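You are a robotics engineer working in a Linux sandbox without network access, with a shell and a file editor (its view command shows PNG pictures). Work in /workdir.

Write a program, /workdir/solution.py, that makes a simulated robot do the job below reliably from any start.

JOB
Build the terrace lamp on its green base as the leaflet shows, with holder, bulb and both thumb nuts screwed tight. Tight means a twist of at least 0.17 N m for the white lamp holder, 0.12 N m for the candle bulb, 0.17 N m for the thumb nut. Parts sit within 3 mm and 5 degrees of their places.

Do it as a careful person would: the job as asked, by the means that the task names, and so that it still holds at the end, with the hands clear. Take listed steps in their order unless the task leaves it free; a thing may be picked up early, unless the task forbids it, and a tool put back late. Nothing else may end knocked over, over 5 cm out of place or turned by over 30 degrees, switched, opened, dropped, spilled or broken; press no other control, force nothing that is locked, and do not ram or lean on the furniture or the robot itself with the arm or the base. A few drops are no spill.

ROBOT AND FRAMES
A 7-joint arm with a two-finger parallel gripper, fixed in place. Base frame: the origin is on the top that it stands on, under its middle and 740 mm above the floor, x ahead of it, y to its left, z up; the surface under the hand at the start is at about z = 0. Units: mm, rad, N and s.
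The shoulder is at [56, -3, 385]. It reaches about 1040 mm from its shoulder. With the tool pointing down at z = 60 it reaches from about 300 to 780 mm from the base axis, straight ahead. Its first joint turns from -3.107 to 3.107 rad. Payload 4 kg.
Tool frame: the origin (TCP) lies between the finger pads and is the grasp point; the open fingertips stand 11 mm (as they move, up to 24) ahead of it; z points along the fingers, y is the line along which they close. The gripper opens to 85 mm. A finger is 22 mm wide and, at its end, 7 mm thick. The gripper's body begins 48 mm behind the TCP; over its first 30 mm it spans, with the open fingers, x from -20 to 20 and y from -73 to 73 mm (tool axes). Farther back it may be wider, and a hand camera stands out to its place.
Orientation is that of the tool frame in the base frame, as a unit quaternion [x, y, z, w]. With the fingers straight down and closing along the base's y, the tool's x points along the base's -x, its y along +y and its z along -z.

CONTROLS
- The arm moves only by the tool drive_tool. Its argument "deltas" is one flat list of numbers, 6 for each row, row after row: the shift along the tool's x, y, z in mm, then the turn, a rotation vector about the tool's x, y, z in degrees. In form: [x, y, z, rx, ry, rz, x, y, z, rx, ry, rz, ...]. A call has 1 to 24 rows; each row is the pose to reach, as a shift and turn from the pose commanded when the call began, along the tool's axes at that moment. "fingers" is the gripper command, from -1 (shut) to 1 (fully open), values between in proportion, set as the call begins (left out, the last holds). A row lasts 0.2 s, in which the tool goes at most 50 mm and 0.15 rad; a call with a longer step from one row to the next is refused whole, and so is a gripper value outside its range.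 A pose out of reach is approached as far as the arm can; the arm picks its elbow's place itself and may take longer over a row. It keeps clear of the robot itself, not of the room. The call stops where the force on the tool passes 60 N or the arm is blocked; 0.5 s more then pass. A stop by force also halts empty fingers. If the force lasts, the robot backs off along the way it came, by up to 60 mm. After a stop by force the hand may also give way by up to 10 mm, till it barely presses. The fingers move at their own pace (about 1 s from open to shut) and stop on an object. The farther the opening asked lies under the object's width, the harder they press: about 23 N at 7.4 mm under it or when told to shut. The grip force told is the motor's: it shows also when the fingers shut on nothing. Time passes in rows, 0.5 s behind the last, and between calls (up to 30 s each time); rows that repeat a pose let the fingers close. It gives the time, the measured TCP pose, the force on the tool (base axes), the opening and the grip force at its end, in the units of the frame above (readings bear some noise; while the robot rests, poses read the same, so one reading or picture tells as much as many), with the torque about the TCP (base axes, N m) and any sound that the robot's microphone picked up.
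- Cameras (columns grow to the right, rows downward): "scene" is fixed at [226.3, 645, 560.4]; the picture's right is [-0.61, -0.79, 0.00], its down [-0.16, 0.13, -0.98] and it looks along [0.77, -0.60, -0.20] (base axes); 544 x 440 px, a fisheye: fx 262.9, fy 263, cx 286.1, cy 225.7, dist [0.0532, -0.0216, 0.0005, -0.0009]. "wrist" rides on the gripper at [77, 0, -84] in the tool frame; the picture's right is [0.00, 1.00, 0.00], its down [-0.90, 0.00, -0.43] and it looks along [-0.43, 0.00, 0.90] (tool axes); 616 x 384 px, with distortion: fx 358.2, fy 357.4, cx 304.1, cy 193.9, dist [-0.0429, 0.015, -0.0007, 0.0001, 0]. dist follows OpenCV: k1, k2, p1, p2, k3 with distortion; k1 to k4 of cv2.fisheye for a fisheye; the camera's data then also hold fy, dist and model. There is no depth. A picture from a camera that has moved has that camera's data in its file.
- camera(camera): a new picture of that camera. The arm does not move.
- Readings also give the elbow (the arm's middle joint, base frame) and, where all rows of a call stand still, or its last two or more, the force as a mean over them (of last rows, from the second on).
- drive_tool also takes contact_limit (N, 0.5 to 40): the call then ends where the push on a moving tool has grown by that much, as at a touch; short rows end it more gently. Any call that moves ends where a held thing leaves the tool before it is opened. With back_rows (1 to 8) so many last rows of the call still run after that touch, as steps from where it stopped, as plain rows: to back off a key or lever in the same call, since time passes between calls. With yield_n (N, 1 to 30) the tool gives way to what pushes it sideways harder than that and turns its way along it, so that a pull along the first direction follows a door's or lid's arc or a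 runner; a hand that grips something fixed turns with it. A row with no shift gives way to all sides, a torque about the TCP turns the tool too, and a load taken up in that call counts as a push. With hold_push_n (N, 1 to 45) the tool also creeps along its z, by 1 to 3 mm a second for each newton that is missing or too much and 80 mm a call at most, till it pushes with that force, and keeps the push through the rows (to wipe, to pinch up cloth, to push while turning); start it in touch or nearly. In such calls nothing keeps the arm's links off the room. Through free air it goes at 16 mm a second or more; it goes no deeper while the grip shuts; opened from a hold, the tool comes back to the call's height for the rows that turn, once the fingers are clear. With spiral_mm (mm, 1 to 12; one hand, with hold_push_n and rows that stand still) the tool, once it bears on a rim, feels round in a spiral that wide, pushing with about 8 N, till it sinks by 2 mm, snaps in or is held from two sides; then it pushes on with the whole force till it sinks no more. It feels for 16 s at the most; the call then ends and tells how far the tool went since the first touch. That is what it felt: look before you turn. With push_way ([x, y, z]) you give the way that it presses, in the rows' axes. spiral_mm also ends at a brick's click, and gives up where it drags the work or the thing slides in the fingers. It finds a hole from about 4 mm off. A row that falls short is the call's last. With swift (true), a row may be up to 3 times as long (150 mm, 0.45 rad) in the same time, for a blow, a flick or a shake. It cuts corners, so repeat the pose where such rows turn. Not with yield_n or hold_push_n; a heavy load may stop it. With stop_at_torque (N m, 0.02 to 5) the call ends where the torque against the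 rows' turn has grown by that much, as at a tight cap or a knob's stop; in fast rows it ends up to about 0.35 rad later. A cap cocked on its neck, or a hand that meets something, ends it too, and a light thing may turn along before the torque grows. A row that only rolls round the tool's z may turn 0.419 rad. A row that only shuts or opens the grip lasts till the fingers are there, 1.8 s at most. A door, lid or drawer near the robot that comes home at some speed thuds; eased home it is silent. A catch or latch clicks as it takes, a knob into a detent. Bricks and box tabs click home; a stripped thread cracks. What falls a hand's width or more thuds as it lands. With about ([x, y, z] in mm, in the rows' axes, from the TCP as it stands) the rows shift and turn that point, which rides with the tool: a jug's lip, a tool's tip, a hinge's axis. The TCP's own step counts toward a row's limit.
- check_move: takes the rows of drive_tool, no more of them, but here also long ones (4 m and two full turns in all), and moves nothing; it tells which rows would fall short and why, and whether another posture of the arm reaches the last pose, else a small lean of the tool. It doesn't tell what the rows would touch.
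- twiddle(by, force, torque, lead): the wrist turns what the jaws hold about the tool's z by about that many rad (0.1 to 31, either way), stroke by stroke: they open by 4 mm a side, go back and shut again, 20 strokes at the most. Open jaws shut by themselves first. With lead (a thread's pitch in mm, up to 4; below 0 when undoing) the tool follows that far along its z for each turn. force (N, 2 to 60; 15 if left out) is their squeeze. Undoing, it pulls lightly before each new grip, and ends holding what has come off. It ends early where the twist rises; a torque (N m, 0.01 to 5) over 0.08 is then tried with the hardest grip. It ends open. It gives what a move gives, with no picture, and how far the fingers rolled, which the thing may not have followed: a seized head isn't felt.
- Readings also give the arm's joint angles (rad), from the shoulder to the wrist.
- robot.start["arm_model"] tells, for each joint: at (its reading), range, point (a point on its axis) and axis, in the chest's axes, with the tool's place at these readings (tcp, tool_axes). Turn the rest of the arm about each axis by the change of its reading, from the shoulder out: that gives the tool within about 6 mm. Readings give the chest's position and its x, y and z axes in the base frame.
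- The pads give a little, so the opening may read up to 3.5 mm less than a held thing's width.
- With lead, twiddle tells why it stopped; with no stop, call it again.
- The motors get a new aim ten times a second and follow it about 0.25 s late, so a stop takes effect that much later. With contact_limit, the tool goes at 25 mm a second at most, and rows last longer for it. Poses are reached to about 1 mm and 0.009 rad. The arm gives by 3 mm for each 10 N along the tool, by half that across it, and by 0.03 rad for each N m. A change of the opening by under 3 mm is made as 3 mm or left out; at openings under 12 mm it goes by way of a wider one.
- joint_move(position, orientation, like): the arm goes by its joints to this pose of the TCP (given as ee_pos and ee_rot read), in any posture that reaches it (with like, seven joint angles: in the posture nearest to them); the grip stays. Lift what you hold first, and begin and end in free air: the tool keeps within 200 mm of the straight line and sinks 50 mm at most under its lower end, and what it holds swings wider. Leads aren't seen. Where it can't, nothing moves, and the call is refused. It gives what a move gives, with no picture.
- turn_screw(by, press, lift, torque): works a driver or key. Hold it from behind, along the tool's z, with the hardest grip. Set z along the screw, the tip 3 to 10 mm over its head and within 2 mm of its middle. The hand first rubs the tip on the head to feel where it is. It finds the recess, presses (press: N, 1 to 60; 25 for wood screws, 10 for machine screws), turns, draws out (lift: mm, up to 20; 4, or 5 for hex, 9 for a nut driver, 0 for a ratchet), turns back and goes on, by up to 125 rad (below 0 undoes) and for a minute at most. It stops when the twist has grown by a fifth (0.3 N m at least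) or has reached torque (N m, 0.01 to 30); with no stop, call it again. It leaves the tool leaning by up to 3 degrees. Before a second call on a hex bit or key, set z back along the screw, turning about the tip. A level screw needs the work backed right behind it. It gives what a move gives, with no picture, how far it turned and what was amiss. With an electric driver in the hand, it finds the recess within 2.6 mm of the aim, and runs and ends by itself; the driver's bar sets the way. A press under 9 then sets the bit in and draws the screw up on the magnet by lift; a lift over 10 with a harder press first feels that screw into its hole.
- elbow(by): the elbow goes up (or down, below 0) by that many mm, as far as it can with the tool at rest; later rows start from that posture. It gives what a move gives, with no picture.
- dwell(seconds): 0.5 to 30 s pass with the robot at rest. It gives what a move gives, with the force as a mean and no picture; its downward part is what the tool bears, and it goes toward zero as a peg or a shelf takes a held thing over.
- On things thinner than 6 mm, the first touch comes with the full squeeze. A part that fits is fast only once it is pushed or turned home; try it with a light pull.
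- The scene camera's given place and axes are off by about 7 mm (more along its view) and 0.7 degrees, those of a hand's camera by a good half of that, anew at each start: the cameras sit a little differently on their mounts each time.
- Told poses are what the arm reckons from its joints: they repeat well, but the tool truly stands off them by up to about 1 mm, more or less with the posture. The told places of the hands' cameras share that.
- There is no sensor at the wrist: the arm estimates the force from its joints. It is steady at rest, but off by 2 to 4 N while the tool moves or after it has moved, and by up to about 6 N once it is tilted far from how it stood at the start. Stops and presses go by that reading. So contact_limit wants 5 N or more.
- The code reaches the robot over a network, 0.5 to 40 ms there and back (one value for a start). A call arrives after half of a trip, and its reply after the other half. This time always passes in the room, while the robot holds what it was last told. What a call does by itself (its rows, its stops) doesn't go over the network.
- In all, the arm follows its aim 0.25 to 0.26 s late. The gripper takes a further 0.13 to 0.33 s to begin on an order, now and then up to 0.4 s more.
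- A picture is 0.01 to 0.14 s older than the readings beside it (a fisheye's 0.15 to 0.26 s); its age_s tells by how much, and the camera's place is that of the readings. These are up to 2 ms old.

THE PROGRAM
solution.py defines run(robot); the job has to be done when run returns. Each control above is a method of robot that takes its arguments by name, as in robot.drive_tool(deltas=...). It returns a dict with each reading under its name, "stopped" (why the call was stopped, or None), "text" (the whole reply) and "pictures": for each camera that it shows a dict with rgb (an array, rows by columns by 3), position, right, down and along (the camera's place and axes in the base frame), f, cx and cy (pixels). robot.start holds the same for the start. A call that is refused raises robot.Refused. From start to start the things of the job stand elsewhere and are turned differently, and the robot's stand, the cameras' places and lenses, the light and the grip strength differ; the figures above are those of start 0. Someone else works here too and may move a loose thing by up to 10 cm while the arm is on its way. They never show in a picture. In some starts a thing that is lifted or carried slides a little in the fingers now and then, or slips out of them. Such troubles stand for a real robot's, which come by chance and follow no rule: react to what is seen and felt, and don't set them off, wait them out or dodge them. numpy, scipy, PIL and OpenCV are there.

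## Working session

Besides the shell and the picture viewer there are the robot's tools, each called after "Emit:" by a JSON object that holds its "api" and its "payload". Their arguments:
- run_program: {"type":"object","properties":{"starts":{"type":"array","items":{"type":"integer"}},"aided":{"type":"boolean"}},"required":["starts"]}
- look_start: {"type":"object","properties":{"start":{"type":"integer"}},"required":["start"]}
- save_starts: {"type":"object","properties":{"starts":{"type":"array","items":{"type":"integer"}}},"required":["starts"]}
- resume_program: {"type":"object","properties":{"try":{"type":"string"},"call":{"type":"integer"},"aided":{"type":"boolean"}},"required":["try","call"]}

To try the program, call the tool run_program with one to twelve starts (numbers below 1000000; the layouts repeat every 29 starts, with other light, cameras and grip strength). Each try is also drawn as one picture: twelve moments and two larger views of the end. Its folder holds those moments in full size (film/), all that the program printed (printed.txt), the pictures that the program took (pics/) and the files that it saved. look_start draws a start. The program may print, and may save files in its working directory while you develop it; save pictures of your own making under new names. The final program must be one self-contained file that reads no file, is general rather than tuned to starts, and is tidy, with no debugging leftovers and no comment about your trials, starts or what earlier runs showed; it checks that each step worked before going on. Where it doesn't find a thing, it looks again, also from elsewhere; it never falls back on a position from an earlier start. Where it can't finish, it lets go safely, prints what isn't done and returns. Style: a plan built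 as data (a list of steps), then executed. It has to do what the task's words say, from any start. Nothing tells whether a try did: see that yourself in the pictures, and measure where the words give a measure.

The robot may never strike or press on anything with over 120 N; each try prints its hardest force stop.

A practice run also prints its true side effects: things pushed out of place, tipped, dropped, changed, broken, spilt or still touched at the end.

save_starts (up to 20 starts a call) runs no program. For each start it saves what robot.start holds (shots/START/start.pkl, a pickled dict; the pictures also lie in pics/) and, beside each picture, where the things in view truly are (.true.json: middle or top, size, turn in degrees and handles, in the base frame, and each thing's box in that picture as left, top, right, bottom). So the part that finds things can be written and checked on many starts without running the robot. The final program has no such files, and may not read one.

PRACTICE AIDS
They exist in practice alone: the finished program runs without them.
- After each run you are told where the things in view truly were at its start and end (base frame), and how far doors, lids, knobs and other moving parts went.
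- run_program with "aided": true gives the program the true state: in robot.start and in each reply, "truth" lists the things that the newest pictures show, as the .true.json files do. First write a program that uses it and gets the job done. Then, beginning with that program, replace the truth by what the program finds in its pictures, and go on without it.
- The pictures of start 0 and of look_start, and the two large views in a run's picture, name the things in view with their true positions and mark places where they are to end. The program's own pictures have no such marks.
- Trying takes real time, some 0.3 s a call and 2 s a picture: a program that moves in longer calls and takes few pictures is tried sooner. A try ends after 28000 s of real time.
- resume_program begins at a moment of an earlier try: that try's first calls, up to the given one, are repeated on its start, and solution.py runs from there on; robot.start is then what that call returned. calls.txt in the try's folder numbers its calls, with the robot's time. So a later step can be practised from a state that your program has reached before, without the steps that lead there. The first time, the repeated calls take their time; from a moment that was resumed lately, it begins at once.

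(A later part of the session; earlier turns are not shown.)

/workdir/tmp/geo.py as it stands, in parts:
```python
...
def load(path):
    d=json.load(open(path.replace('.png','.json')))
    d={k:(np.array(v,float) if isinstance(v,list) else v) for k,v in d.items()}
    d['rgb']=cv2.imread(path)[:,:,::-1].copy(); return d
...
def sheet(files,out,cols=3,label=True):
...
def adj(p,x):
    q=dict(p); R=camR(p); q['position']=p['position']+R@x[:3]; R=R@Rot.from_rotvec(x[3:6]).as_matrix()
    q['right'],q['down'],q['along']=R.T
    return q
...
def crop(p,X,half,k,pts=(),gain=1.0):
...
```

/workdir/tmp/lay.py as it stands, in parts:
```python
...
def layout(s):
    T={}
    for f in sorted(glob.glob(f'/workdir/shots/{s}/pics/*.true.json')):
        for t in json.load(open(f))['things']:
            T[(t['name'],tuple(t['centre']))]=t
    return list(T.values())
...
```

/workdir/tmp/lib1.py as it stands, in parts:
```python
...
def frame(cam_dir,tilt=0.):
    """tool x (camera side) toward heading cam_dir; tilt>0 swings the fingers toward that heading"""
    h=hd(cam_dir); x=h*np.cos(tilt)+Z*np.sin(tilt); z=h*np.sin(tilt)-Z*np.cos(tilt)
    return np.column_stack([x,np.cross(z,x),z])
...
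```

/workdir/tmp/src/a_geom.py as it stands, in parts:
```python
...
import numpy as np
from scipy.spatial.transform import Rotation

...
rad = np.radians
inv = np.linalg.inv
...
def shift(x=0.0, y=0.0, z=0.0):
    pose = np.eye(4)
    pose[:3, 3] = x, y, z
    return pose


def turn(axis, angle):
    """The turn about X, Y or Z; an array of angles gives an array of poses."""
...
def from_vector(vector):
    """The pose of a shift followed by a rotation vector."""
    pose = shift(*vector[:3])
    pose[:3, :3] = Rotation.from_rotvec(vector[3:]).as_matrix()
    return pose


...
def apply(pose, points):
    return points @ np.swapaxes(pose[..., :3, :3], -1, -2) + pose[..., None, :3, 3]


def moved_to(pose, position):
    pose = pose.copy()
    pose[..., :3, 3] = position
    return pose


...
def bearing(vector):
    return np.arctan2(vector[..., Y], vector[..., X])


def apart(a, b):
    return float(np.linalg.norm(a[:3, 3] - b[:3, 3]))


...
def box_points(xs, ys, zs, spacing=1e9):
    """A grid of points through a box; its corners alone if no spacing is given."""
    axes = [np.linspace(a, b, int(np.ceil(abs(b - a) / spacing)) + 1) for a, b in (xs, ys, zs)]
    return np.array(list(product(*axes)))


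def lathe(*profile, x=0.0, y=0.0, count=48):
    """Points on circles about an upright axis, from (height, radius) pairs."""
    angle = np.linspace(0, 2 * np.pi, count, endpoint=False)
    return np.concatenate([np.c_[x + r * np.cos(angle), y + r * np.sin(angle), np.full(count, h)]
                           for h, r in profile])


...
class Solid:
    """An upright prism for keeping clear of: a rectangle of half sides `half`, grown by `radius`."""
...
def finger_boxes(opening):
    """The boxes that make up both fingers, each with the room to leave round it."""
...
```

Emit:
{"api": "run_program", "payload": {"starts": [29,30,31,32,33,34,35,36,37,38,39,40]}}

```text
start 29: the program ran to its end; ended at 27 s after 21 calls; force stops 0; side effects: none; picture: runs/033_start29/film.png
truly, at the start (base frame, mm): red gasket middle [690.0, -280.0, 15.0], turned 90.0 degrees; lamp glass middle [364.0, -319.0, 56.0], turned -83.0 degrees; brass guard middle [211.0, -258.0, 64.0], turned 129.0 degrees; white lamp holder middle [563.0, -100.0, 16.0], turned -125.0 degrees; candle bulb middle [684.0, -44.0, 18.0], turned -129.0 degrees; thumb nut middle [482.0, -96.0, 7.0], turned -131.0 degrees
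truly, at the end (base frame, mm): red gasket middle [690.0, -280.0, 15.0], turned 90.0 degrees; lamp glass middle [364.0, -319.0, 56.0], turned -83.0 degrees; brass guard middle [211.0, -258.0, 64.0], turned 129.0 degrees; white lamp holder middle [563.0, -100.0, 16.0], turned -125.0 degrees; candle bulb middle [684.0, -44.0, 18.0], turned -129.0 degrees

start 30: the program ran to its end; ended at 23 s after 21 calls; force stops 0; side effects: none; picture: runs/033_start30/film.png
truly, at the start (base frame, mm): red gasket middle [290.0, -686.0, 15.0], turned 45.0 degrees; lamp glass middle [239.0, -329.0, 56.0], turned 114.0 degrees; brass guard middle [42.0, -285.0, 64.0], turned 22.0 degrees; white lamp holder middle [208.0, -678.0, 16.0], turned 120.0 degrees; candle bulb middle [464.0, -521.0, 18.0], turned -89.0 degrees; thumb nut middle [323.0, -356.0, 7.0], turned -129.0 degrees; thumb nut middle [310.0, -431.0, 7.0], turned 173.0 degrees; leaflet middle [-2.0, -708.0, 133.0], turned 139.0 degrees
truly, at the end (base frame, mm): red gasket middle [290.0, -686.0, 15.0], turned 45.0 degrees; lamp glass middle [239.0, -329.0, 56.0], turned 114.0 degrees; brass guard middle [42.0, -285.0, 64.0], turned 22.0 degrees; white lamp holder middle [208.0, -678.0, 16.0], turned 120.0 degrees; candle bulb middle [464.0, -521.0, 18.0], turned -89.0 degrees; thumb nut middle [323.0, -356.0, 7.0], turned -129.0 degrees; thumb nut middle [310.0, -431.0, 7.0], turned 173.0 degrees

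start 31: the program ran to its end; ended at 26 s after 21 calls; force stops 0; side effects: none; picture: runs/033_start31/film.png
truly, at the start (base frame, mm): red gasket middle [640.0, -280.0, 15.0], turned 90.0 degrees; lamp glass middle [373.0, -52.0, 56.0], turned 26.0 degrees; brass guard middle [185.0, -265.0, 64.0], turned 54.0 degrees; white lamp holder middle [832.0, -244.0, 16.0], turned 124.0 degrees; candle bulb middle [597.0, -354.0, 18.0], turned -61.0 degrees; thumb nut middle [417.0, -321.0, 7.0], turned -145.0 degrees; thumb nut middle [466.0, -326.0, 7.0], turned 14.0 degrees; leaflet middle [494.0, -533.0, 133.0], turned -180.0 degrees
truly, at the end (base frame, mm): red gasket middle [640.0, -280.0, 15.0], turned 90.0 degrees; lamp glass middle [373.0, -52.0, 56.0], turned 26.0 degrees; brass guard middle [185.0, -265.0, 64.0], turned 54.0 degrees; white lamp holder middle [832.0, -244.0, 16.0], turned 124.0 degrees; candle bulb middle [597.0, -354.0, 18.0], turned -61.0 degrees; thumb nut middle [417.0, -321.0, 7.0], turned -145.0 degrees; thumb nut middle [466.0, -326.0, 7.0], turned 14.0 degrees

start 32: the program ran to its end; ended at 27 s after 21 calls; force stops 0; side effects: none; picture: runs/033_start32/film.png
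truly, at the start (base frame, mm): red gasket middle [360.0, 230.0, 15.0], turned -90.0 degrees; lamp glass middle [473.0, 282.0, 56.0], turned -119.0 degrees; brass guard middle [849.0, 53.0, 64.0], turned -97.0 degrees; white lamp holder middle [661.0, -2.0, 16.0], turned -125.0 degrees; candle bulb middle [452.0, -29.0, 18.0], turned 155.0 degrees; thumb nut middle [398.0, 88.0, 7.0], turned 8.0 degrees; thumb nut middle [742.0, 177.0, 7.0], turned 168.0 degrees
truly, at the end (base frame, mm): red gasket middle [360.0, 230.0, 15.0], turned -90.0 degrees; lamp glass middle [473.0, 282.0, 56.0], turned -119.0 degrees; brass guard middle [849.0, 53.0, 64.0], turned -97.0 degrees; white lamp holder middle [661.0, -2.0, 16.0], turned -125.0 degrees; candle bulb middle [452.0, -29.0, 18.0], turned 155.0 degrees; thumb nut middle [398.0, 88.0, 7.0], turned 8.0 degrees

start 33: the program ran to its end; ended at 27 s after 21 calls; force stops 0; side effects: none; picture: runs/033_start33/film.png
truly, at the start (base frame, mm): red gasket middle [310.0, 180.0, 15.0], turned -90.0 degrees; lamp glass middle [495.0, -21.0, 56.0], turned 22.0 degrees; brass guard middle [829.0, 136.0, 64.0], turned -111.0 degrees; white lamp holder middle [501.0, 270.0, 16.0], turned 91.0 degrees; candle bulb middle [352.0, -121.0, 18.0], turned 134.0 degrees; thumb nut middle [634.0, 153.0, 7.0], turned -104.0 degrees
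truly, at the end (base frame, mm): red gasket middle [310.0, 180.0, 15.0], turned -90.0 degrees; lamp glass middle [495.0, -21.0, 56.0], turned 22.0 degrees; brass guard middle [829.0, 136.0, 64.0], turned -111.0 degrees; white lamp holder middle [501.0, 270.0, 16.0], turned 91.0 degrees; candle bulb middle [352.0, -121.0, 18.0], turned 134.0 degrees; thumb nut middle [700.0, 229.0, 7.0], turned -32.0 degrees; thumb nut middle [634.0, 153.0, 7.0], turned -104.0 degrees; leaflet middle [537.0, 432.0, 133.0], turned 4.0 degrees

start 34: the program ran to its end; ended at 28 s after 21 calls; force stops 0; side effects: none; picture: runs/033_start34/film.png
truly, at the start (base frame, mm): red gasket middle [360.0, 330.0, 15.0], turned -90.0 degrees; lamp glass middle [648.0, 389.0, 56.0], turned 105.0 degrees; brass guard middle [734.0, 143.0, 64.0], turned -113.0 degrees; white lamp holder middle [400.0, 266.0, 16.0], turned 180.0 degrees; candle bulb middle [392.0, 391.0, 18.0], turned -118.0 degrees; thumb nut middle [741.0, 412.0, 7.0], turned -17.0 degrees; thumb nut middle [611.0, 91.0, 7.0], turned -7.0 degrees
truly, at the end (base frame, mm): red gasket middle [360.0, 330.0, 15.0], turned -90.0 degrees; lamp glass middle [648.0, 389.0, 56.0], turned 105.0 degrees; brass guard middle [734.0, 143.0, 64.0], turned -113.0 degrees; white lamp holder middle [400.0, 266.0, 16.0], turned 180.0 degrees; candle bulb middle [392.0, 391.0, 18.0], turned -118.0 degrees; thumb nut middle [741.0, 412.0, 7.0], turned -17.0 degrees; thumb nut middle [611.0, 91.0, 7.0], turned -7.0 degrees

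start 35: the program ran to its end; ended at 22 s after 17 calls; force stops 0; side effects: none; picture: runs/033_start35/film.png
truly, at the start (base frame, mm): red gasket middle [375.0, 134.0, 15.0], turned -45.0 degrees; lamp glass middle [698.0, 206.0, 56.0], turned -113.0 degrees; brass guard middle [747.0, 435.0, 64.0], turned -49.0 degrees; white lamp holder middle [347.0, 201.0, 16.0], turned 29.0 degrees; candle bulb middle [641.0, 42.0, 18.0], turned -70.0 degrees; thumb nut middle [446.0, 55.0, 7.0], turned -22.0 degrees; thumb nut middle [554.0, 369.0, 7.0], turned 138.0 degrees; leaflet middle [349.0, 452.0, 133.0], turned 47.0 degrees
truly, at the end (base frame, mm): red gasket middle [375.0, 134.0, 15.0], turned -45.0 degrees; lamp glass middle [698.0, 206.0, 56.0], turned -113.0 degrees; brass guard middle [747.0, 435.0, 64.0], turned -49.0 degrees; white lamp holder middle [347.0, 201.0, 16.0], turned 29.0 degrees; candle bulb middle [641.0, 42.0, 18.0], turned -70.0 degrees; thumb nut middle [446.0, 55.0, 7.0], turned -22.0 degrees; thumb nut middle [554.0, 369.0, 7.0], turned 138.0 degrees; leaflet middle [349.0, 452.0, 133.0], turned 47.0 degrees

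start 36: the program ran to its end; ended at 27 s after 21 calls; force stops 0; side effects: none; picture: runs/033_start36/film.png
truly, at the start (base frame, mm): red gasket middle [640.0, -230.0, 15.0], turned 90.0 degrees; lamp glass middle [313.0, -8.0, 56.0], turned 57.0 degrees; brass guard middle [163.0, -229.0, 64.0], turned 55.0 degrees; white lamp holder middle [620.0, -92.0, 16.0], turned -176.0 degrees; candle bulb middle [780.0, -150.0, 18.0], turned 79.0 degrees; thumb nut middle [479.0, 88.0, 7.0], turned -162.0 degrees; thumb nut middle [317.0, -140.0, 7.0], turned 26.0 degrees
truly, at the end (base frame, mm): red gasket middle [640.0, -230.0, 15.0], turned 90.0 degrees; lamp glass middle [313.0, -8.0, 56.0], turned 57.0 degrees; brass guard middle [163.0, -229.0, 64.0], turned 55.0 degrees; white lamp holder middle [620.0, -92.0, 16.0], turned -176.0 degrees; candle bulb middle [780.0, -150.0, 18.0], turned 79.0 degrees; thumb nut middle [479.0, 88.0, 7.0], turned -162.0 degrees; thumb nut middle [317.0, -140.0, 7.0], turned 26.0 degrees

start 37: the program ran to its end; ended at 26 s after 21 calls; force stops 0; side effects: none; picture: runs/033_start37/film.png
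truly, at the start (base frame, mm): red gasket middle [488.0, -21.0, 15.0], turned -137.0 degrees; lamp glass middle [697.0, -259.0, 56.0], turned -120.0 degrees; brass guard middle [619.0, -397.0, 64.0], turned -140.0 degrees; white lamp holder middle [619.0, -47.0, 16.0], turned -33.0 degrees; candle bulb middle [385.0, -142.0, 18.0], turned 145.0 degrees; thumb nut middle [476.0, -301.0, 7.0], turned 25.0 degrees; thumb nut middle [758.0, -316.0, 7.0], turned 10.0 degrees
truly, at the end (base frame, mm): red gasket middle [488.0, -21.0, 15.0], turned -137.0 degrees; lamp glass middle [697.0, -259.0, 56.0], turned -120.0 degrees; brass guard middle [619.0, -397.0, 64.0], turned -140.0 degrees; white lamp holder middle [619.0, -47.0, 16.0], turned -33.0 degrees; candle bulb middle [385.0, -142.0, 18.0], turned 145.0 degrees; thumb nut middle [476.0, -301.0, 7.0], turned 25.0 degrees; thumb nut middle [758.0, -316.0, 7.0], turned 10.0 degrees

start 38: the program ran to its end; ended at 16 s after 13 calls; force stops 0; side effects: none; picture: runs/033_start38/film.png
truly, at the start (base frame, mm): red gasket middle [170.0, 260.0, 15.0], turned 0.0 degrees; lamp glass middle [146.0, 588.0, 56.0], turned -174.0 degrees; brass guard middle [304.0, 722.0, 64.0], turned 1.0 degrees; white lamp holder middle [254.0, 248.0, 16.0], turned 13.0 degrees; candle bulb middle [317.0, 102.0, 18.0], turned -131.0 degrees; thumb nut middle [416.0, 408.0, 7.0], turned 25.0 degrees; thumb nut middle [240.0, 612.0, 7.0], turned -18.0 degrees; leaflet middle [-23.0, 523.0, 133.0], turned 95.0 degrees
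truly, at the end (base frame, mm): red gasket middle [170.0, 260.0, 15.0], turned 0.0 degrees; lamp glass middle [146.0, 588.0, 56.0], turned -174.0 degrees; brass guard middle [304.0, 722.0, 64.0], turned 1.0 degrees; white lamp holder middle [254.0, 248.0, 16.0], turned 13.0 degrees; candle bulb middle [317.0, 102.0, 18.0], turned -131.0 degrees; thumb nut middle [416.0, 408.0, 7.0], turned 25.0 degrees; thumb nut middle [240.0, 612.0, 7.0], turned -18.0 degrees; leaflet middle [-23.0, 523.0, 133.0], turned 95.0 degrees

start 39: the program ran to its end; ended at 20 s after 17 calls; force stops 0; side effects: none; picture: runs/033_start39/film.png
truly, at the start (base frame, mm): red gasket middle [312.0, 280.0, 15.0], turned -85.0 degrees; lamp glass middle [648.0, 298.0, 56.0], turned -25.0 degrees; brass guard middle [818.0, 193.0, 64.0], turned -78.0 degrees; white lamp holder middle [538.0, 345.0, 16.0], turned -107.0 degrees; candle bulb middle [252.0, 229.0, 18.0], turned 4.0 degrees; thumb nut middle [520.0, 109.0, 7.0], turned -157.0 degrees; thumb nut middle [393.0, 96.0, 7.0], turned 31.0 degrees; leaflet middle [436.0, 509.0, 133.0], turned 2.0 degrees
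truly, at the end (base frame, mm): red gasket middle [312.0, 280.0, 15.0], turned -85.0 degrees; lamp glass middle [648.0, 298.0, 56.0], turned -25.0 degrees; brass guard middle [818.0, 193.0, 64.0], turned -78.0 degrees; white lamp holder middle [538.0, 345.0, 16.0], turned -107.0 degrees; candle bulb middle [252.0, 229.0, 18.0], turned 4.0 degrees; thumb nut middle [520.0, 109.0, 7.0], turned -157.0 degrees; thumb nut middle [393.0, 96.0, 7.0], turned 31.0 degrees; leaflet middle [436.0, 509.0, 133.0], turned 2.0 degrees

start 40: the program ran to its end; ended at 23 s after 21 calls; force stops 0; side effects: none; picture: runs/033_start40/film.png
truly, at the start (base frame, mm): red gasket middle [254.0, -722.0, 15.0], turned 39.0 degrees; lamp glass middle [0.0, -525.0, 56.0], turned 139.0 degrees; brass guard middle [24.0, -321.0, 64.0], turned 40.0 degrees; white lamp holder middle [373.0, -459.0, 16.0], turned 105.0 degrees; candle bulb middle [221.0, -429.0, 18.0], turned 163.0 degrees; thumb nut middle [54.0, -482.0, 7.0], turned -34.0 degrees; thumb nut middle [135.0, -349.0, 7.0], turned 152.0 degrees; leaflet middle [-34.0, -764.0, 133.0], turned 130.0 degrees
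truly, at the end (base frame, mm): red gasket middle [254.0, -722.0, 15.0], turned 39.0 degrees; lamp glass middle [0.0, -525.0, 56.0], turned 139.0 degrees; brass guard middle [24.0, -321.0, 64.0], turned 40.0 degrees; white lamp holder middle [373.0, -459.0, 16.0], turned 105.0 degrees; candle bulb middle [221.0, -429.0, 18.0], turned 163.0 degrees; thumb nut middle [54.0, -482.0, 7.0], turned -34.0 degrees; thumb nut middle [135.0, -349.0, 7.0], turned 152.0 degrees
```

```bash
cd /workdir; python - <<'E'
import sys; sys.path.insert(0,'tmp')
from geo import *
f=lambda s,i:sorted(glob.glob(f'runs/033_start{s}/pics/*wrist.png'))[i]
sheet([f(29,3),f(29,4),f(30,5),f(31,7),f(32,7),f(33,8),f(35,3),f(37,6),f(38,3),f(38,5),f(39,4),f(40,5)],'tmp/a.png',3)
E
```

```text
(no output)
```

View /workdir/tmp/a.png

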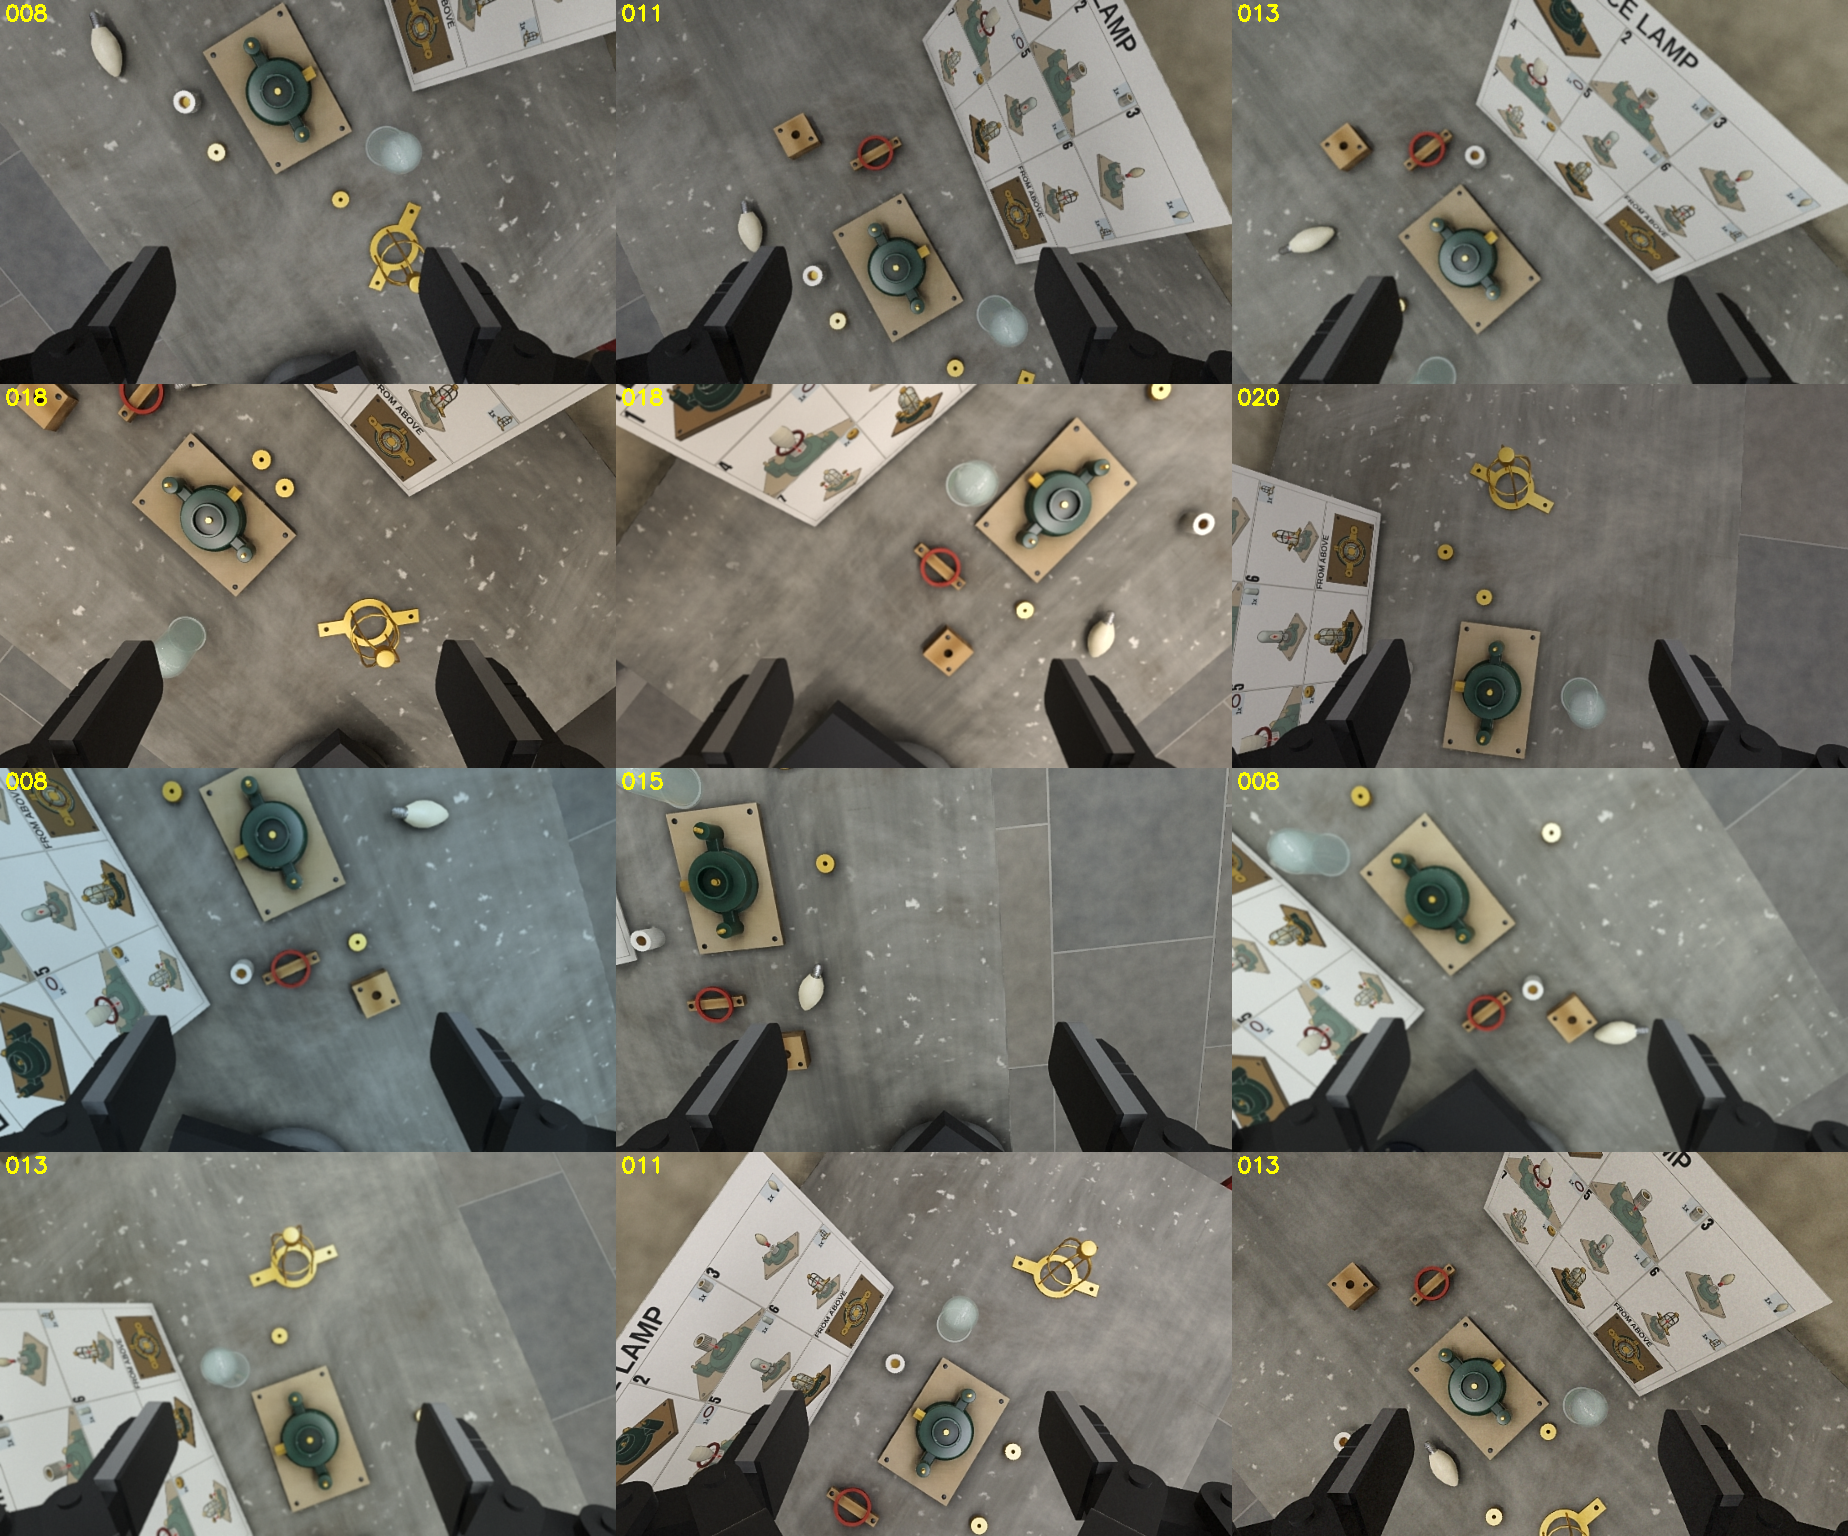

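```bash
cd /workdir; cat > tmp/t1.py <<'E'
import sys; sys.path[:0]=['tmp','tmp/src']
import geo, cv2, numpy as np, glob
from a_geom import *
he=np.load('tmp/he0.npy'); print(he)
ims=[]
for f,w in (('runs/006_start0/pics/027_wrist.png',85.1),):
    p=geo.load(f)
    p['position']=np.array([77,0,-85.4]); R=(turn(Y,rad(-25.46))@turn(Z,np.pi/2))[:3,:3]; p['right'],p['down'],p['along']=R.T
    p=geo.adj(p,he[:6])
    for side in (-1,1):
        pts=[]
        for xs,ys,zs,_ in finger_boxes(w):
            c=box_points(xs,ys,zs)
            for i in range(8):
                for j in range(i):
                    if (c[i]!=c[j]).sum()==1: pts.append(np.linspace(c[i],c[j],12))
        ims.append(geo.crop(p,[[0,side*50,-5]],(110,80),4,pts,1.8))
        ims.append(geo.crop(p,[[0,side*50,-5]],(110,80),4,[],1.8))
geo.sheet(ims,'tmp/a.png',2)
E
python tmp/t1.py
```

```text
[ 1.82891824e+00 -1.19757012e+00  6.40074220e+00 -8.37482592e-03
  4.64451347e-04  2.84429501e-03 -2.26865877e-03]
```

View /workdir/tmp/a.png

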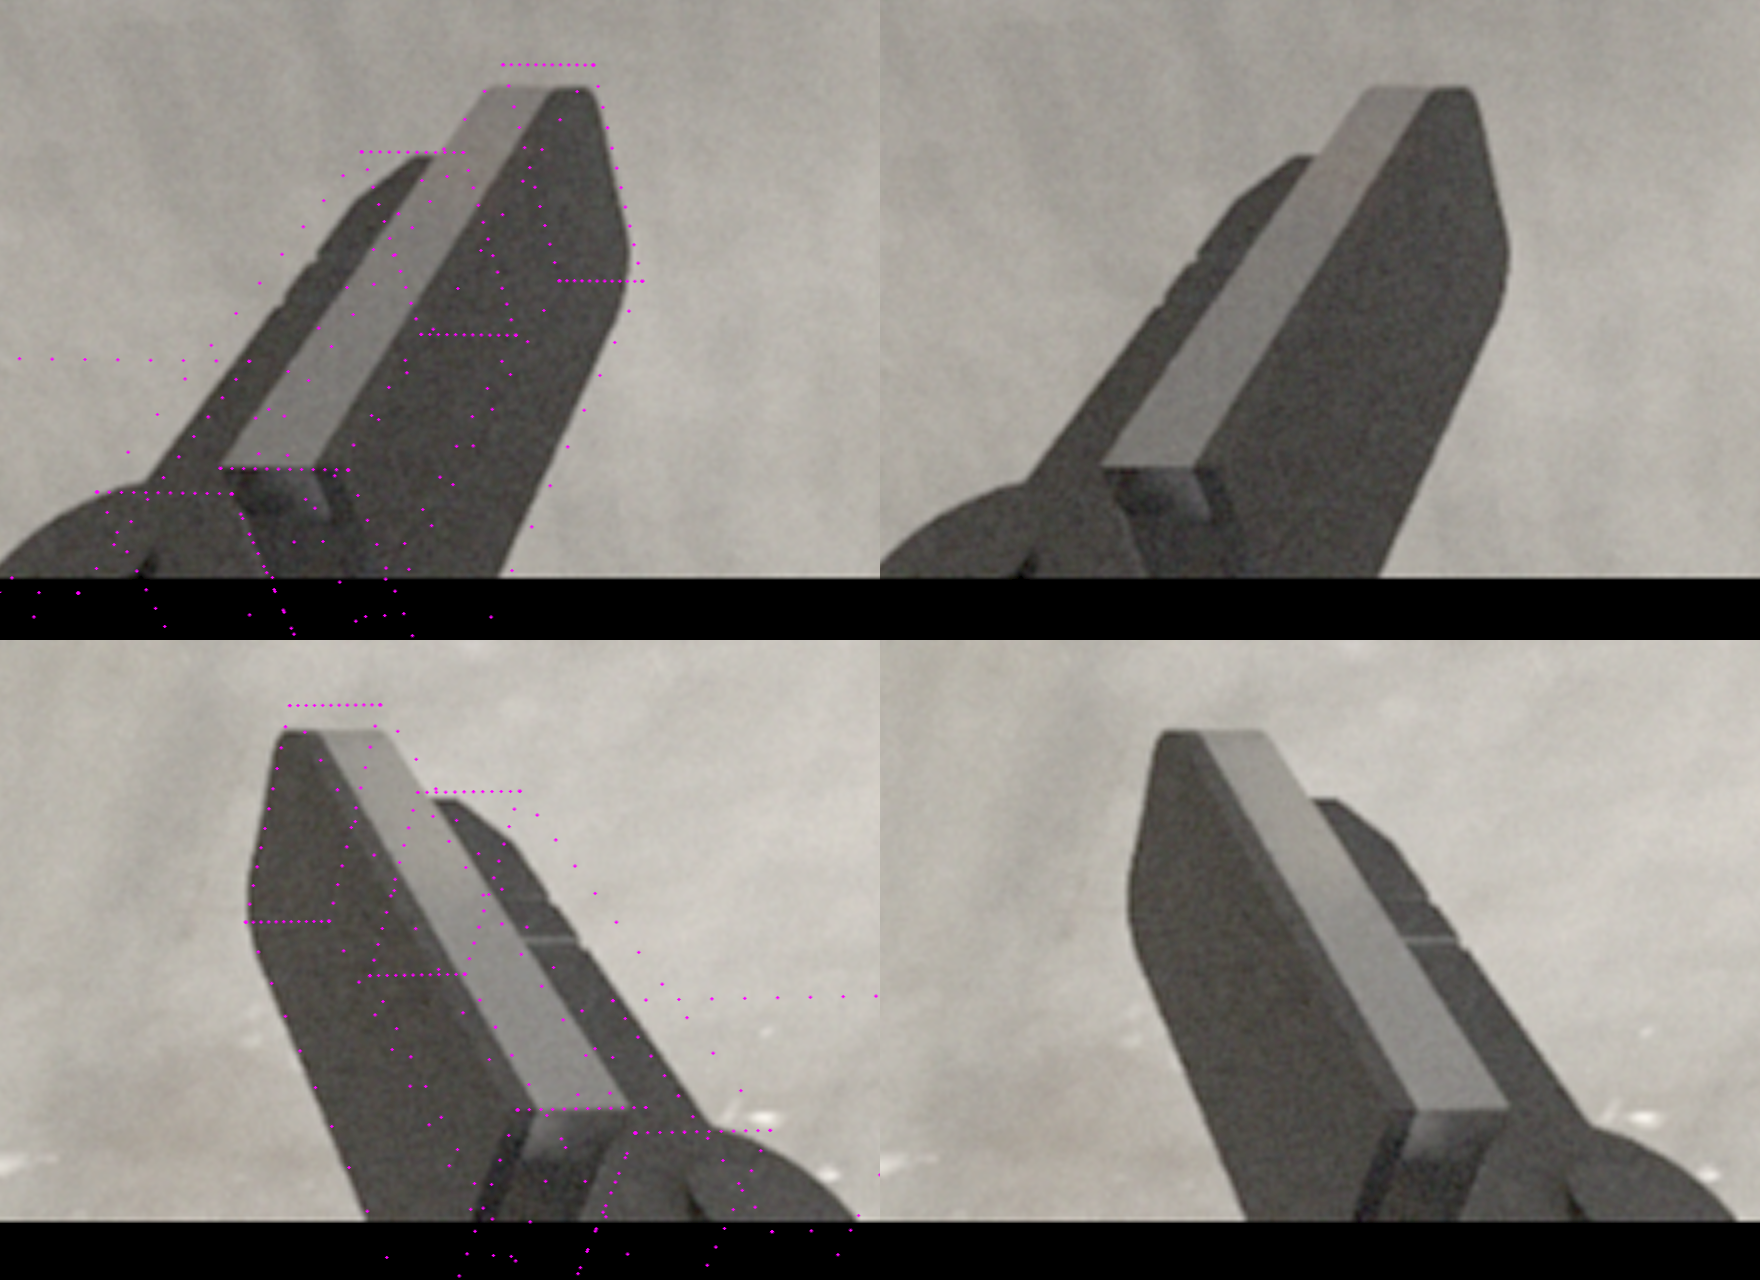

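```bash
cd /workdir; sed -i 's/^from scipy.spatial.transform import Rotation/from scipy.ndimage import gaussian_filter1d\nfrom scipy.spatial.transform import Rotation/' tmp/src/a_geom.py
cat > tmp/src/b_things.py <<'E'


# ---------------------------------------------------------------- what the things look like

# Weights of red, green and blue by which a material exceeds its surroundings by 1 or more,
# in a picture whose table is (1, 1, 1).
WHITE = np.array([1.0, 1.0, 1.0])
BRASS = np.array([2.0, 1.2, -2.2])
CREAM = np.array([1.6, 1.4, -0.8])
RED = np.array([3.0, -3.0, 0.0])
GREEN = np.array([-2.5, 0.5, 0.0])
GLASS = np.array([-5.0, 4.0, 4.0])
WOOD = np.array([4.0, 0.5, -3.0])
BLUE = np.array([-0.5, 0.0, 2.5])


@dataclass(frozen=True, eq=False)
class Patch:
    """A convex piece of a thing whose outline shows. It covers the patches listed before it."""
    points: np.ndarray
    colour: np.ndarray
    samples: int
    hole: bool = False


def disc(height, radius, colour, samples, x=0.0, y=0.0, hole=False):
    return Patch(lathe((height, radius), x=x, y=y), colour, samples, hole)


def plate(height, half_x, half_y, colour, samples):
    return Patch(box_points((-half_x, half_x), (-half_y, half_y), (height, height)), colour, samples)


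@dataclass(frozen=True, eq=False)
class Kind:
    """A kind of thing: how it looks, what room it takes and how it lies on the table."""
    name: str
    patches: list
    solids: list
    blob: tuple = None                  # its colour, radius and middle height, seen from afar
    period: float = 0.0                 # the turn after which it looks the same; 0 if it is round
    rests: tuple = (np.eye(4),)

    @property
    def hull(self):
        return np.concatenate([solid.points() for solid in self.solids])


STUDS = (-66.0, 66.0)

BASE = Kind(
    'green base',
    [plate(12, 100, 65, WOOD, 28),
     *[disc(12.5, 4, -WOOD, 4, x, y, hole=True) for x in (-89, 89) for y in (-54, 54)],
     Patch(lathe((12, 47), (17, 47), (36, 41)), GREEN, 20),
     *[Patch(lathe((12, 11), (46, 11), x=x), GREEN, 6) for x in STUDS],
     *[Patch(lathe((46, 3), (59, 3), (60, 2.2), x=x), BRASS, 4) for x in STUDS],
     Patch(lathe((38, 4.2), (43.7, 4.2)), BRASS, 4)],
    [Solid(0, 13, half=(100, 65)), Solid(0, 36, 47), Solid(0, 48, 22.5), Solid(0, 36, half=(11, 62)),
     Solid(0, 36, 8, half=(66, 0)), *[Solid(0, 46, 11, centre=(x, 0)) for x in STUDS],
     *[Solid(0, 60, 3, centre=(x, 0)) for x in STUDS]],
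    (GREEN + (0, 2, 0), 45, 36), np.pi)

PANEL = np.array([(x, y, z) for x in (-210, 210) for y, z in ((0, 0), (186, 265))])
LEAFLET = Kind(
    'leaflet',
    [Patch(PANEL, WHITE, 60)],
    [Solid(0, 33 * (i + 1), half=(212, 97 - 11.5 * i), centre=(0, 96 + 11.5 * i)) for i in range(8)])

BLOCK = Kind(
    'wooden block',
    [plate(24, 28, 28, WOOD, 24), disc(24, 7.5, -WOOD, 6, hole=True)],
    [Solid(0, 24, half=(28, 28))], (WOOD, 30, 24), np.pi / 2)

BATTEN = Kind(
    'batten',
    [plate(12, 45, 8, WOOD, 24), *[disc(12.5, 4, -WOOD, 4, x, hole=True) for x in (-39, 39)]],
    [Solid(0, 12, half=(46, 8))], None, np.pi)

HOLDER = Kind(
    'white lamp holder',
    [Patch(lathe((0, 15), (31, 15)), WHITE, 6), disc(31, 15, WHITE, 20), disc(31, 7, -BLUE, 12, hole=True)],
    [Solid(0, 31, 15)], (WHITE, 15, 31))

BULB = Kind(
    'candle bulb',
    [Patch(lathe((20.5, 8.5), (36.5, 15.7), (47, 17.5), (57, 16.8), (69, 13), (79.5, 7.5), (84, 2.5)), CREAM, 32)],
    [Solid(0, 25, 8), Solid(25, 70, 17.5), Solid(70, 84, 11)], (CREAM, 22, 18), 2 * np.pi,
    (shift(z=18) @ turn(Y, rad(101.5)) @ shift(z=-42),))

GASKET = Kind(
    'red gasket',
    [Patch(lathe((0, 29), (5, 29)), RED, 24), disc(2.5, 23.5, -RED, 20, hole=True)],
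    [Solid(0, 5, 29)], (RED, 40, 15), 0.0, (shift(z=12), np.eye(4)))

LAMP_GLASS = Kind(
    'lamp glass',
    [Patch(lathe((0, 30), (5, 30)), GLASS, 16),
     Patch(lathe((5, 27), *[(84 + 27 * np.sin(a), 27 * np.cos(a)) for a in rad(np.arange(0, 91, 15))]), GLASS, 32)],
    [Solid(0, 5, 30), Solid(0, 100, 27), Solid(100, 111, 22)], (GLASS, 32, 65))

GUARD = Kind(
    'brass guard',
    [plate(4, 78, 11, BRASS, 40), *[disc(4, 3.7, -BRASS, 4, x, hole=True) for x in STUDS],
     disc(4, 39, BRASS, 16), disc(4, 27.8, -BRASS, 10, hole=True),
     Patch(lathe((113, 12), (127, 12)), BRASS, 10)],
    [Solid(0, 4, half=(78, 11)), Solid(0, 4, 39), Solid(0, 100, 35), Solid(100, 113, 27), Solid(113, 127, 12)],
    (BRASS, 50, 20), np.pi)

NUT = Kind(
    'thumb nut',
    [Patch(lathe((0, 12.5), (14, 12.5)), BRASS, 8), disc(14, 12.5, BRASS, 18), disc(14, 3, -BRASS, 8, hole=True)],
    [Solid(0, 14, 12.5)], (BRASS, 13, 14))
E
cat > tmp/src/c_see.py <<'E'


# ---------------------------------------------------------------- seeing

class Camera:
    """The hand's camera: its lens, its colour balance and its place on the hand."""

    def __init__(self, picture, tool):
        self.focal = np.array([picture['f'], picture.get('fy', picture['f'])])
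        self.centre = np.array([picture['cx'], picture['cy']])
        self.distortion = np.array(picture.get('dist', np.zeros(5)), float)
        self.told_mount = inv(tool) @ self.told_pose(picture)
        self.mount = self.told_mount
        self.balance = None

    @staticmethod
    def told_pose(picture):
        axes = np.column_stack([picture['right'], picture['down'], picture['along']])
        return from_vector(np.r_[picture['position'], Rotation.from_matrix(axes).as_rotvec()])

    def pixels(self, points):
        """Where points given in the camera's frame show in a straightened picture."""
        return points[..., :2] / np.maximum(points[..., Z:], 15) * self.focal + self.centre

    def develop(self, picture):
        """The picture without distortion, scaled so that the table is about (1, 1, 1)."""
        matrix = np.diag(np.r_[self.focal, 1])
        matrix[:2, 2] = self.centre
        rgb = cv2.undistort(np.asarray(picture['rgb'], np.float32), matrix, self.distortion)
        middle = np.median(rgb[:len(rgb) * 2 // 3].reshape(-1, 3), axis=0)
        if self.balance is None:
            self.balance = middle / middle.mean()
        return cv2.GaussianBlur(rgb / (self.balance * middle.mean()).astype(np.float32), (0, 0), 0.6)


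class View:
    """A picture, with the hand's pose and opening when it was taken."""

    def __init__(self, camera, picture, opening):
        self.camera, self.opening = camera, opening
        self.rgb = camera.develop(picture)
        self.tool = camera.told_pose(picture) @ inv(camera.told_mount)

    @property
    def pose(self):
        return self.tool @ self.camera.mount

    def pixels(self, points):
        return self.camera.pixels(apply(inv(self.pose), points))

    def point_at(self, pixel, height):
        """The point at that height which shows at the pixel."""
        ray = self.pose[:3, :3] @ np.r_[(pixel - self.camera.centre) / self.camera.focal, 1]
        return self.pose[:3, 3] + ray * (height - self.pose[Z, 3]) / ray[Z]

    def open_to_view(self, hiding=(), fingers=True):
        """A mask of the picture without the fingers and without the given clouds of points."""
        mask = np.zeros(self.rgb.shape[:2], np.uint8)
        boxes = [apply(self.tool, box_points(*box[:3])) for box in finger_boxes(self.opening)]
        for points in [*hiding, *(boxes if fingers else ())]:
            cv2.fillConvexPoly(mask, cv2.convexHull(self.pixels(points).round().astype(np.int32)), 1)
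        return 1 - cv2.dilate(mask, np.ones((5, 5)))


def sample(image, pixels):
    """The image's values at an array of pixels; 0 outside it."""
    grid = pixels.reshape(len(pixels), -1, 2).astype(np.float32)
    values = cv2.remap(image, grid, None, cv2.INTER_LINEAR)
    return values.reshape(pixels.shape[:-1] + image.shape[2:])


@dataclass
class Outline:
    """Samples along a thing's borders: points on it, outward normals in the picture, colours."""
    points: np.ndarray
    normals: np.ndarray
    colours: np.ndarray


@dataclass
class Sight:
    """Patches to be matched in the part of a view that `mask` leaves open."""
    view: View
    patches: list
    mask: np.ndarray

    def outline(self, pose, density=1):
        """The outline that the patches have at `pose`, which is in the camera's frame."""
        points, normals, colours, covers = [], [], [], []
        for patch in reversed(self.patches):
            pixels = self.view.camera.pixels(apply(pose, patch.points))
            order = cv2.convexHull(pixels.astype(np.float32), returnPoints=False)[:, 0]
            order = np.r_[order, order[0]]
            sides = np.diff(pixels[order], axis=0)
            lengths = np.linalg.norm(sides, axis=1) + 1e-9
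            outward = sides[:, ::-1] * (1, -1) / lengths[:, None]
            run = np.r_[0, np.cumsum(lengths)]
            at = (np.arange(patch.samples * density) + 0.5) * run[-1] / (patch.samples * density)
            border = np.stack([np.interp(at, run, values) for values in patch.points[order].T], -1)
            shown = np.ones(len(at), bool)
            for directions, offsets in covers:
                shown &= (self.view.camera.pixels(apply(pose, border)) @ directions.T - offsets).max(1) > -0.5
            if not patch.hole:
                covers.append((outward, (outward * pixels[order[:-1]]).sum(1)))
            points.append(border[shown])
            normals.append(outward[np.searchsorted(run, at[shown]) - 1])
            colours.append(np.tile(patch.colour, (shown.sum(), 1)))
        return Outline(*map(np.concatenate, (points, normals, colours)))

    def contrast(self, pose, shifts, grain):
        """For each shift of `pose`: how well the outline shows, and how much of it is in view."""
        to_camera = inv(self.view.pose)
        outline = self.outline(to_camera @ pose)
        points = apply(to_camera @ pose, outline.points) + (shifts @ to_camera[:3, :3].T)[:, None]
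        pixels = self.view.camera.pixels(points)
        across = outline.normals * max(grain * self.view.camera.focal[0] / np.median(points[..., Z]), 1.5)
        step = sample(self.view.rgb, pixels - across) - sample(self.view.rgb, pixels + across)
        seen = sample(self.mask, pixels - across) & sample(self.mask, pixels + across)
        return (np.tanh((step * outline.colours).sum(-1) * 1.5) * seen).mean(1), seen.mean(1)

    def edges(self, pose, reach):
        """The outline at `pose`, the pixels of the edges found near it, and their weights."""
        outline = self.outline(pose, density=4)
        pixels = self.view.camera.pixels(apply(pose, outline.points))
        offsets = np.arange(-reach - 2, reach + 2.1, 0.5)
        lines = pixels[:, None] + outline.normals[:, None] * offsets[:, None]
        profile = (sample(self.view.rgb, lines) * outline.colours[:, None]).sum(-1)
        fall = -2 * gaussian_filter1d(profile, 1.2, axis=1, order=1, mode='nearest')
        peaks = (fall >= np.roll(fall, 1, 1)) & (fall > np.roll(fall, -1, 1)) & (np.abs(offsets) <= reach)
        merit = np.where(peaks & (sample(self.mask, lines) > 0), fall / (1 + (offsets / reach) ** 2), 0)
        rows, best = np.arange(len(fall)), merit.argmax(1).clip(1, len(offsets) - 2)
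        before, top, after = (fall[rows, best + i] for i in (-1, 0, 1))
        offset = offsets[best] + 0.25 * np.clip((after - before) / np.maximum(2 * top - before - after, 1e-6), -1, 1)
        weights = np.clip(merit.max(1) * 5 - 0.2, 0, 1)
        return outline, pixels + outline.normals * offset[:, None], weights


def score(sights, pose, shifts=np.zeros((1, 3)), grain=2.5):
    """Near 1 where the whole outline shows as it should, near 0 where nothing of it does."""
    shown, seen = np.sum([sight.contrast(pose, shifts, grain) for sight in sights], axis=0)
    return shown / (0.7 * seen + 0.3 * np.maximum(seen, 1))


def search(sights, guess, radius, turns=(0.0,), grain=2.5):
    """The best of the poses got by turning `guess` about the vertical and sliding it, and its score."""
    steps = np.arange(-int(radius / grain), int(radius / grain) + 1) * grain
    shifts = np.array([(x, y, 0) for x in steps for y in steps if np.hypot(x, y) <= radius])
    found = []
    for angle in turns:
        pose = moved_to(turn(Z, angle) @ guess, guess[:3, 3])
        scores = score(sights, pose, shifts, grain)
        found.append((shift(*shifts[scores.argmax()]) @ pose, scores.max()))
    return max(found, key=lambda item: item[1])


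def align(sights, placing, spread, reaches):
    """The numbers, of prior deviations `spread`, for which the sights' outlines lie on edges.

    `placing` turns the numbers into a pose in the camera's frame for each sight."""
    spread = np.asarray(spread, float)
    numbers = np.zeros(len(spread))

    def misses(values):
        return np.concatenate([((sight.view.camera.pixels(apply(pose, outline.points)) - found)
                                * outline.normals).sum(1)
                               for sight, pose, (outline, found, _) in zip(sights, placing(values * spread), marks)])

    for reach in reaches:
        marks = [sight.edges(pose, reach) for sight, pose in zip(sights, placing(numbers * spread))]
        weights = np.concatenate([mark[2] for mark in marks])
        miss = misses(numbers)
        slopes = np.stack([(misses(numbers + step) - miss) / 1e-3 for step in np.eye(len(spread)) * 1e-3], 1)
        change = np.zeros(len(spread))
        for tolerance in np.geomspace(reach, reach / 5, 6):
            trust = 0.25 * weights / (1 + ((miss + slopes @ change) / tolerance) ** 2) ** 2
            change = -np.linalg.solve(slopes.T * trust @ slopes + np.eye(len(spread)), slopes.T * trust @ miss + numbers)
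        numbers += change
    return numbers * spread


def fit(sights, guess, spread, reaches=(5, 3, 2, 2)):
    """The pose near `guess` that fits the edges; `spread` is along and about the base's axes."""
    def pose_for(numbers):
        return moved_to(from_vector(numbers) @ moved_to(guess, 0), guess[:3, 3] + numbers[:3])

    cameras = [inv(sight.view.pose) for sight in sights]
    return pose_for(align(sights, lambda numbers: [camera @ pose_for(numbers) for camera in cameras], spread, reaches))


def blobs(sight, kind, count):
    """The places in a view that most look like a thing of that kind from afar."""
    colour, radius, height = kind.blob
    view = sight.view
    size = 0.6 * radius * view.camera.focal[0] / (view.pose[Z, 3] - height)
    level, mask = (view.rgb @ colour).astype(np.float32), sight.mask.astype(np.float32)
    near, far = (cv2.GaussianBlur(level * mask, (0, 0), s) / (cv2.GaussianBlur(mask, (0, 0), s) + 1e-3)
                 for s in (size, 2 * size))
    response = (near - far) * mask
    rows, columns = np.nonzero((response >= cv2.dilate(response, np.ones((9, 9)))) & (response > 0.01))
    return [view.point_at(np.array([columns[i], rows[i]]), height)
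            for i in np.argsort(-response[rows, columns])[:count]]
E
cat > tmp/dev.py <<'E'
"""development helpers: load the modules as one namespace, load saved pictures, draw overlays"""
import sys, glob, json, os, time, re
sys.path[:0]=['/workdir/tmp']
import geo
from lay import layout
SRC=sorted(glob.glob('/workdir/tmp/src/*.py'))
exec(compile(''.join(open(f).read() for f in SRC),'/workdir/tmp/all.py','exec'))
open('/workdir/tmp/all.py','w').write(''.join(open(f).read() for f in SRC))
np.set_printoptions(precision=2,suppress=True,linewidth=200)
def load_run(d,opening=85.1):
    fs=sorted(glob.glob(d+'/pics/*wrist.png')); ps=[geo.load(f) for f in fs]
    told=Camera.told_pose(ps[0]); R=turn(Y,np.pi)
    tool=moved_to(R,told[:3,3]-R[:3,:3]@[76.7,0,-85.4])
    cam=Camera(ps[0],tool)
    return cam,[View(cam,p,opening) for p in ps[1:]],fs[1:]
def draw(view,items,centre=None,half=(60,45),k=3,label=''):
    im=np.clip(view.rgb[:,:,::-1]*115,0,255).astype(np.uint8)
    if centre is None: o=np.zeros(2); size=(int(616*k),int(384*k))
    else: o=view.pixels(np.array([centre]))[0]-half; size=(int(2*half[0]*k),int(2*half[1]*k))
    im=cv2.warpAffine(im,np.array([[k,0,-o[0]*k],[0,k,-o[1]*k]],float),size,flags=cv2.INTER_CUBIC)
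    for patches,pose,*mask in items:
        s=Sight(view,patches,mask[0] if mask else view.open_to_view()); ol=s.outline(inv(view.pose)@pose,2)
        px=view.pixels(apply(pose,ol.points)); ok=sample(s.mask,px[None])[0]
        for q,v in zip((px-o)*k,ok):
            if np.abs(q).max()<1e4: cv2.circle(im,(int(q[0]*16),int(q[1]*16)),14,(255,0,255) if v else (255,128,0),-1,cv2.LINE_AA,4)
    cv2.putText(im,label,(4,14),0,.5,(0,255,255),1,cv2.LINE_AA)
    return im
def truth(start,kind): return [t for t in layout(start%29) if t['name']==kind.name]
E
cat > tmp/t2.py <<'E'
from dev import *
ims=[]
for d in sorted(glob.glob('/workdir/runs/033*')):
    s=int(d.split('start')[1]); cam,views,fs=load_run(d); t=time.time(); R=[]
    for i,v in enumerate(views):
        sg=Sight(v,BASE.patches,v.open_to_view())
        for b in blobs(sg,BASE,3):
            p,sc=search([sg],shift(b[0],b[1],0),30,np.arange(0,np.pi,rad(7.5)),6)
            if sc>.25:
                p=fit([sg],p,[10,10,5,1e-4,1e-4,.1]); R.append((score([sg],p)[0],sc,i,p))
    R.sort(key=lambda r:-r[0]); p=R[0][3]
    print(s,round(time.time()-t,1),p[:3,3],np.degrees(bearing(p[:3,0])).round(1),' '.join(f"{r[0]:.2f}/{r[1]:.2f}{'' if apart(r[3],p)<30 else '*'}" for r in R))
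    ims.append(draw(views[R[0][2]],[(BASE.patches,p)],p[:3,3],(90,75),2.5))
geo.sheet(ims,'/workdir/tmp/a.png',4)
E
cd tmp; python t2.py
```

```text
29 2.1 [ 514.83 -217.09   -3.  ] -0.2 0.90/0.87 0.89/0.86 0.87/0.85 0.85/0.84 0.61/0.59
30 2.2 [ 204.05 -512.27    6.04] 135.1 0.89/0.84 0.83/0.78 0.79/0.71 0.74/0.74 0.72/0.67 0.72/0.66 0.70/0.69
31 2.2 [ 466.65 -222.45   10.95] 0.4 0.89/0.80 0.84/0.76 0.83/0.78 0.80/0.78 0.74/0.67
32 2.4 [535.48 171.89   3.47] -0.1 0.91/0.87 0.89/0.88 0.86/0.76 0.86/0.80 0.74/0.71 0.68/0.65 0.23/0.26*
33 2.4 [489.   124.16  -4.05] -0.3 0.92/0.84 0.91/0.88 0.87/0.81 0.87/0.80 0.50/0.44
34 2.4 [541.1  265.7    0.73] 0.4 0.91/0.83 0.86/0.69 0.81/0.78 0.80/0.71 0.63/0.28 0.42/0.35 0.23/0.29*
35 1.9 [548.21 223.9    3.82] 45.7 0.91/0.81 0.90/0.77 0.89/0.80 0.86/0.78 0.86/0.82 0.46/0.43 0.17/0.25*
36 2.3 [ 456.86 -167.39    5.72] -0.2 0.87/0.83 0.85/0.76 0.81/0.72 0.79/0.72 0.60/0.59 0.31/0.32
37 2.4 [ 575.11 -192.83    4.01] 135.2 0.90/0.75 0.87/0.80 0.84/0.76 0.81/0.75 0.61/0.28 0.47/0.40 0.35/0.31*
38 1.8 [229.37 442.5   -4.24] 89.8 0.90/0.86 0.88/0.87 0.87/0.82 0.82/0.80 0.82/0.79
39 2.4 [493.7  220.23  -9.2 ] -0.4 0.91/0.70 0.89/0.80 0.86/0.70 0.86/0.64 0.86/0.66
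40 2.4 [ 170.14 -553.35   -0.64] 134.8 0.92/0.84 0.87/0.76 0.83/0.83 0.76/0.72 0.76/0.74 0.75/0.68 0.74/0.64 0.63/0.59
```

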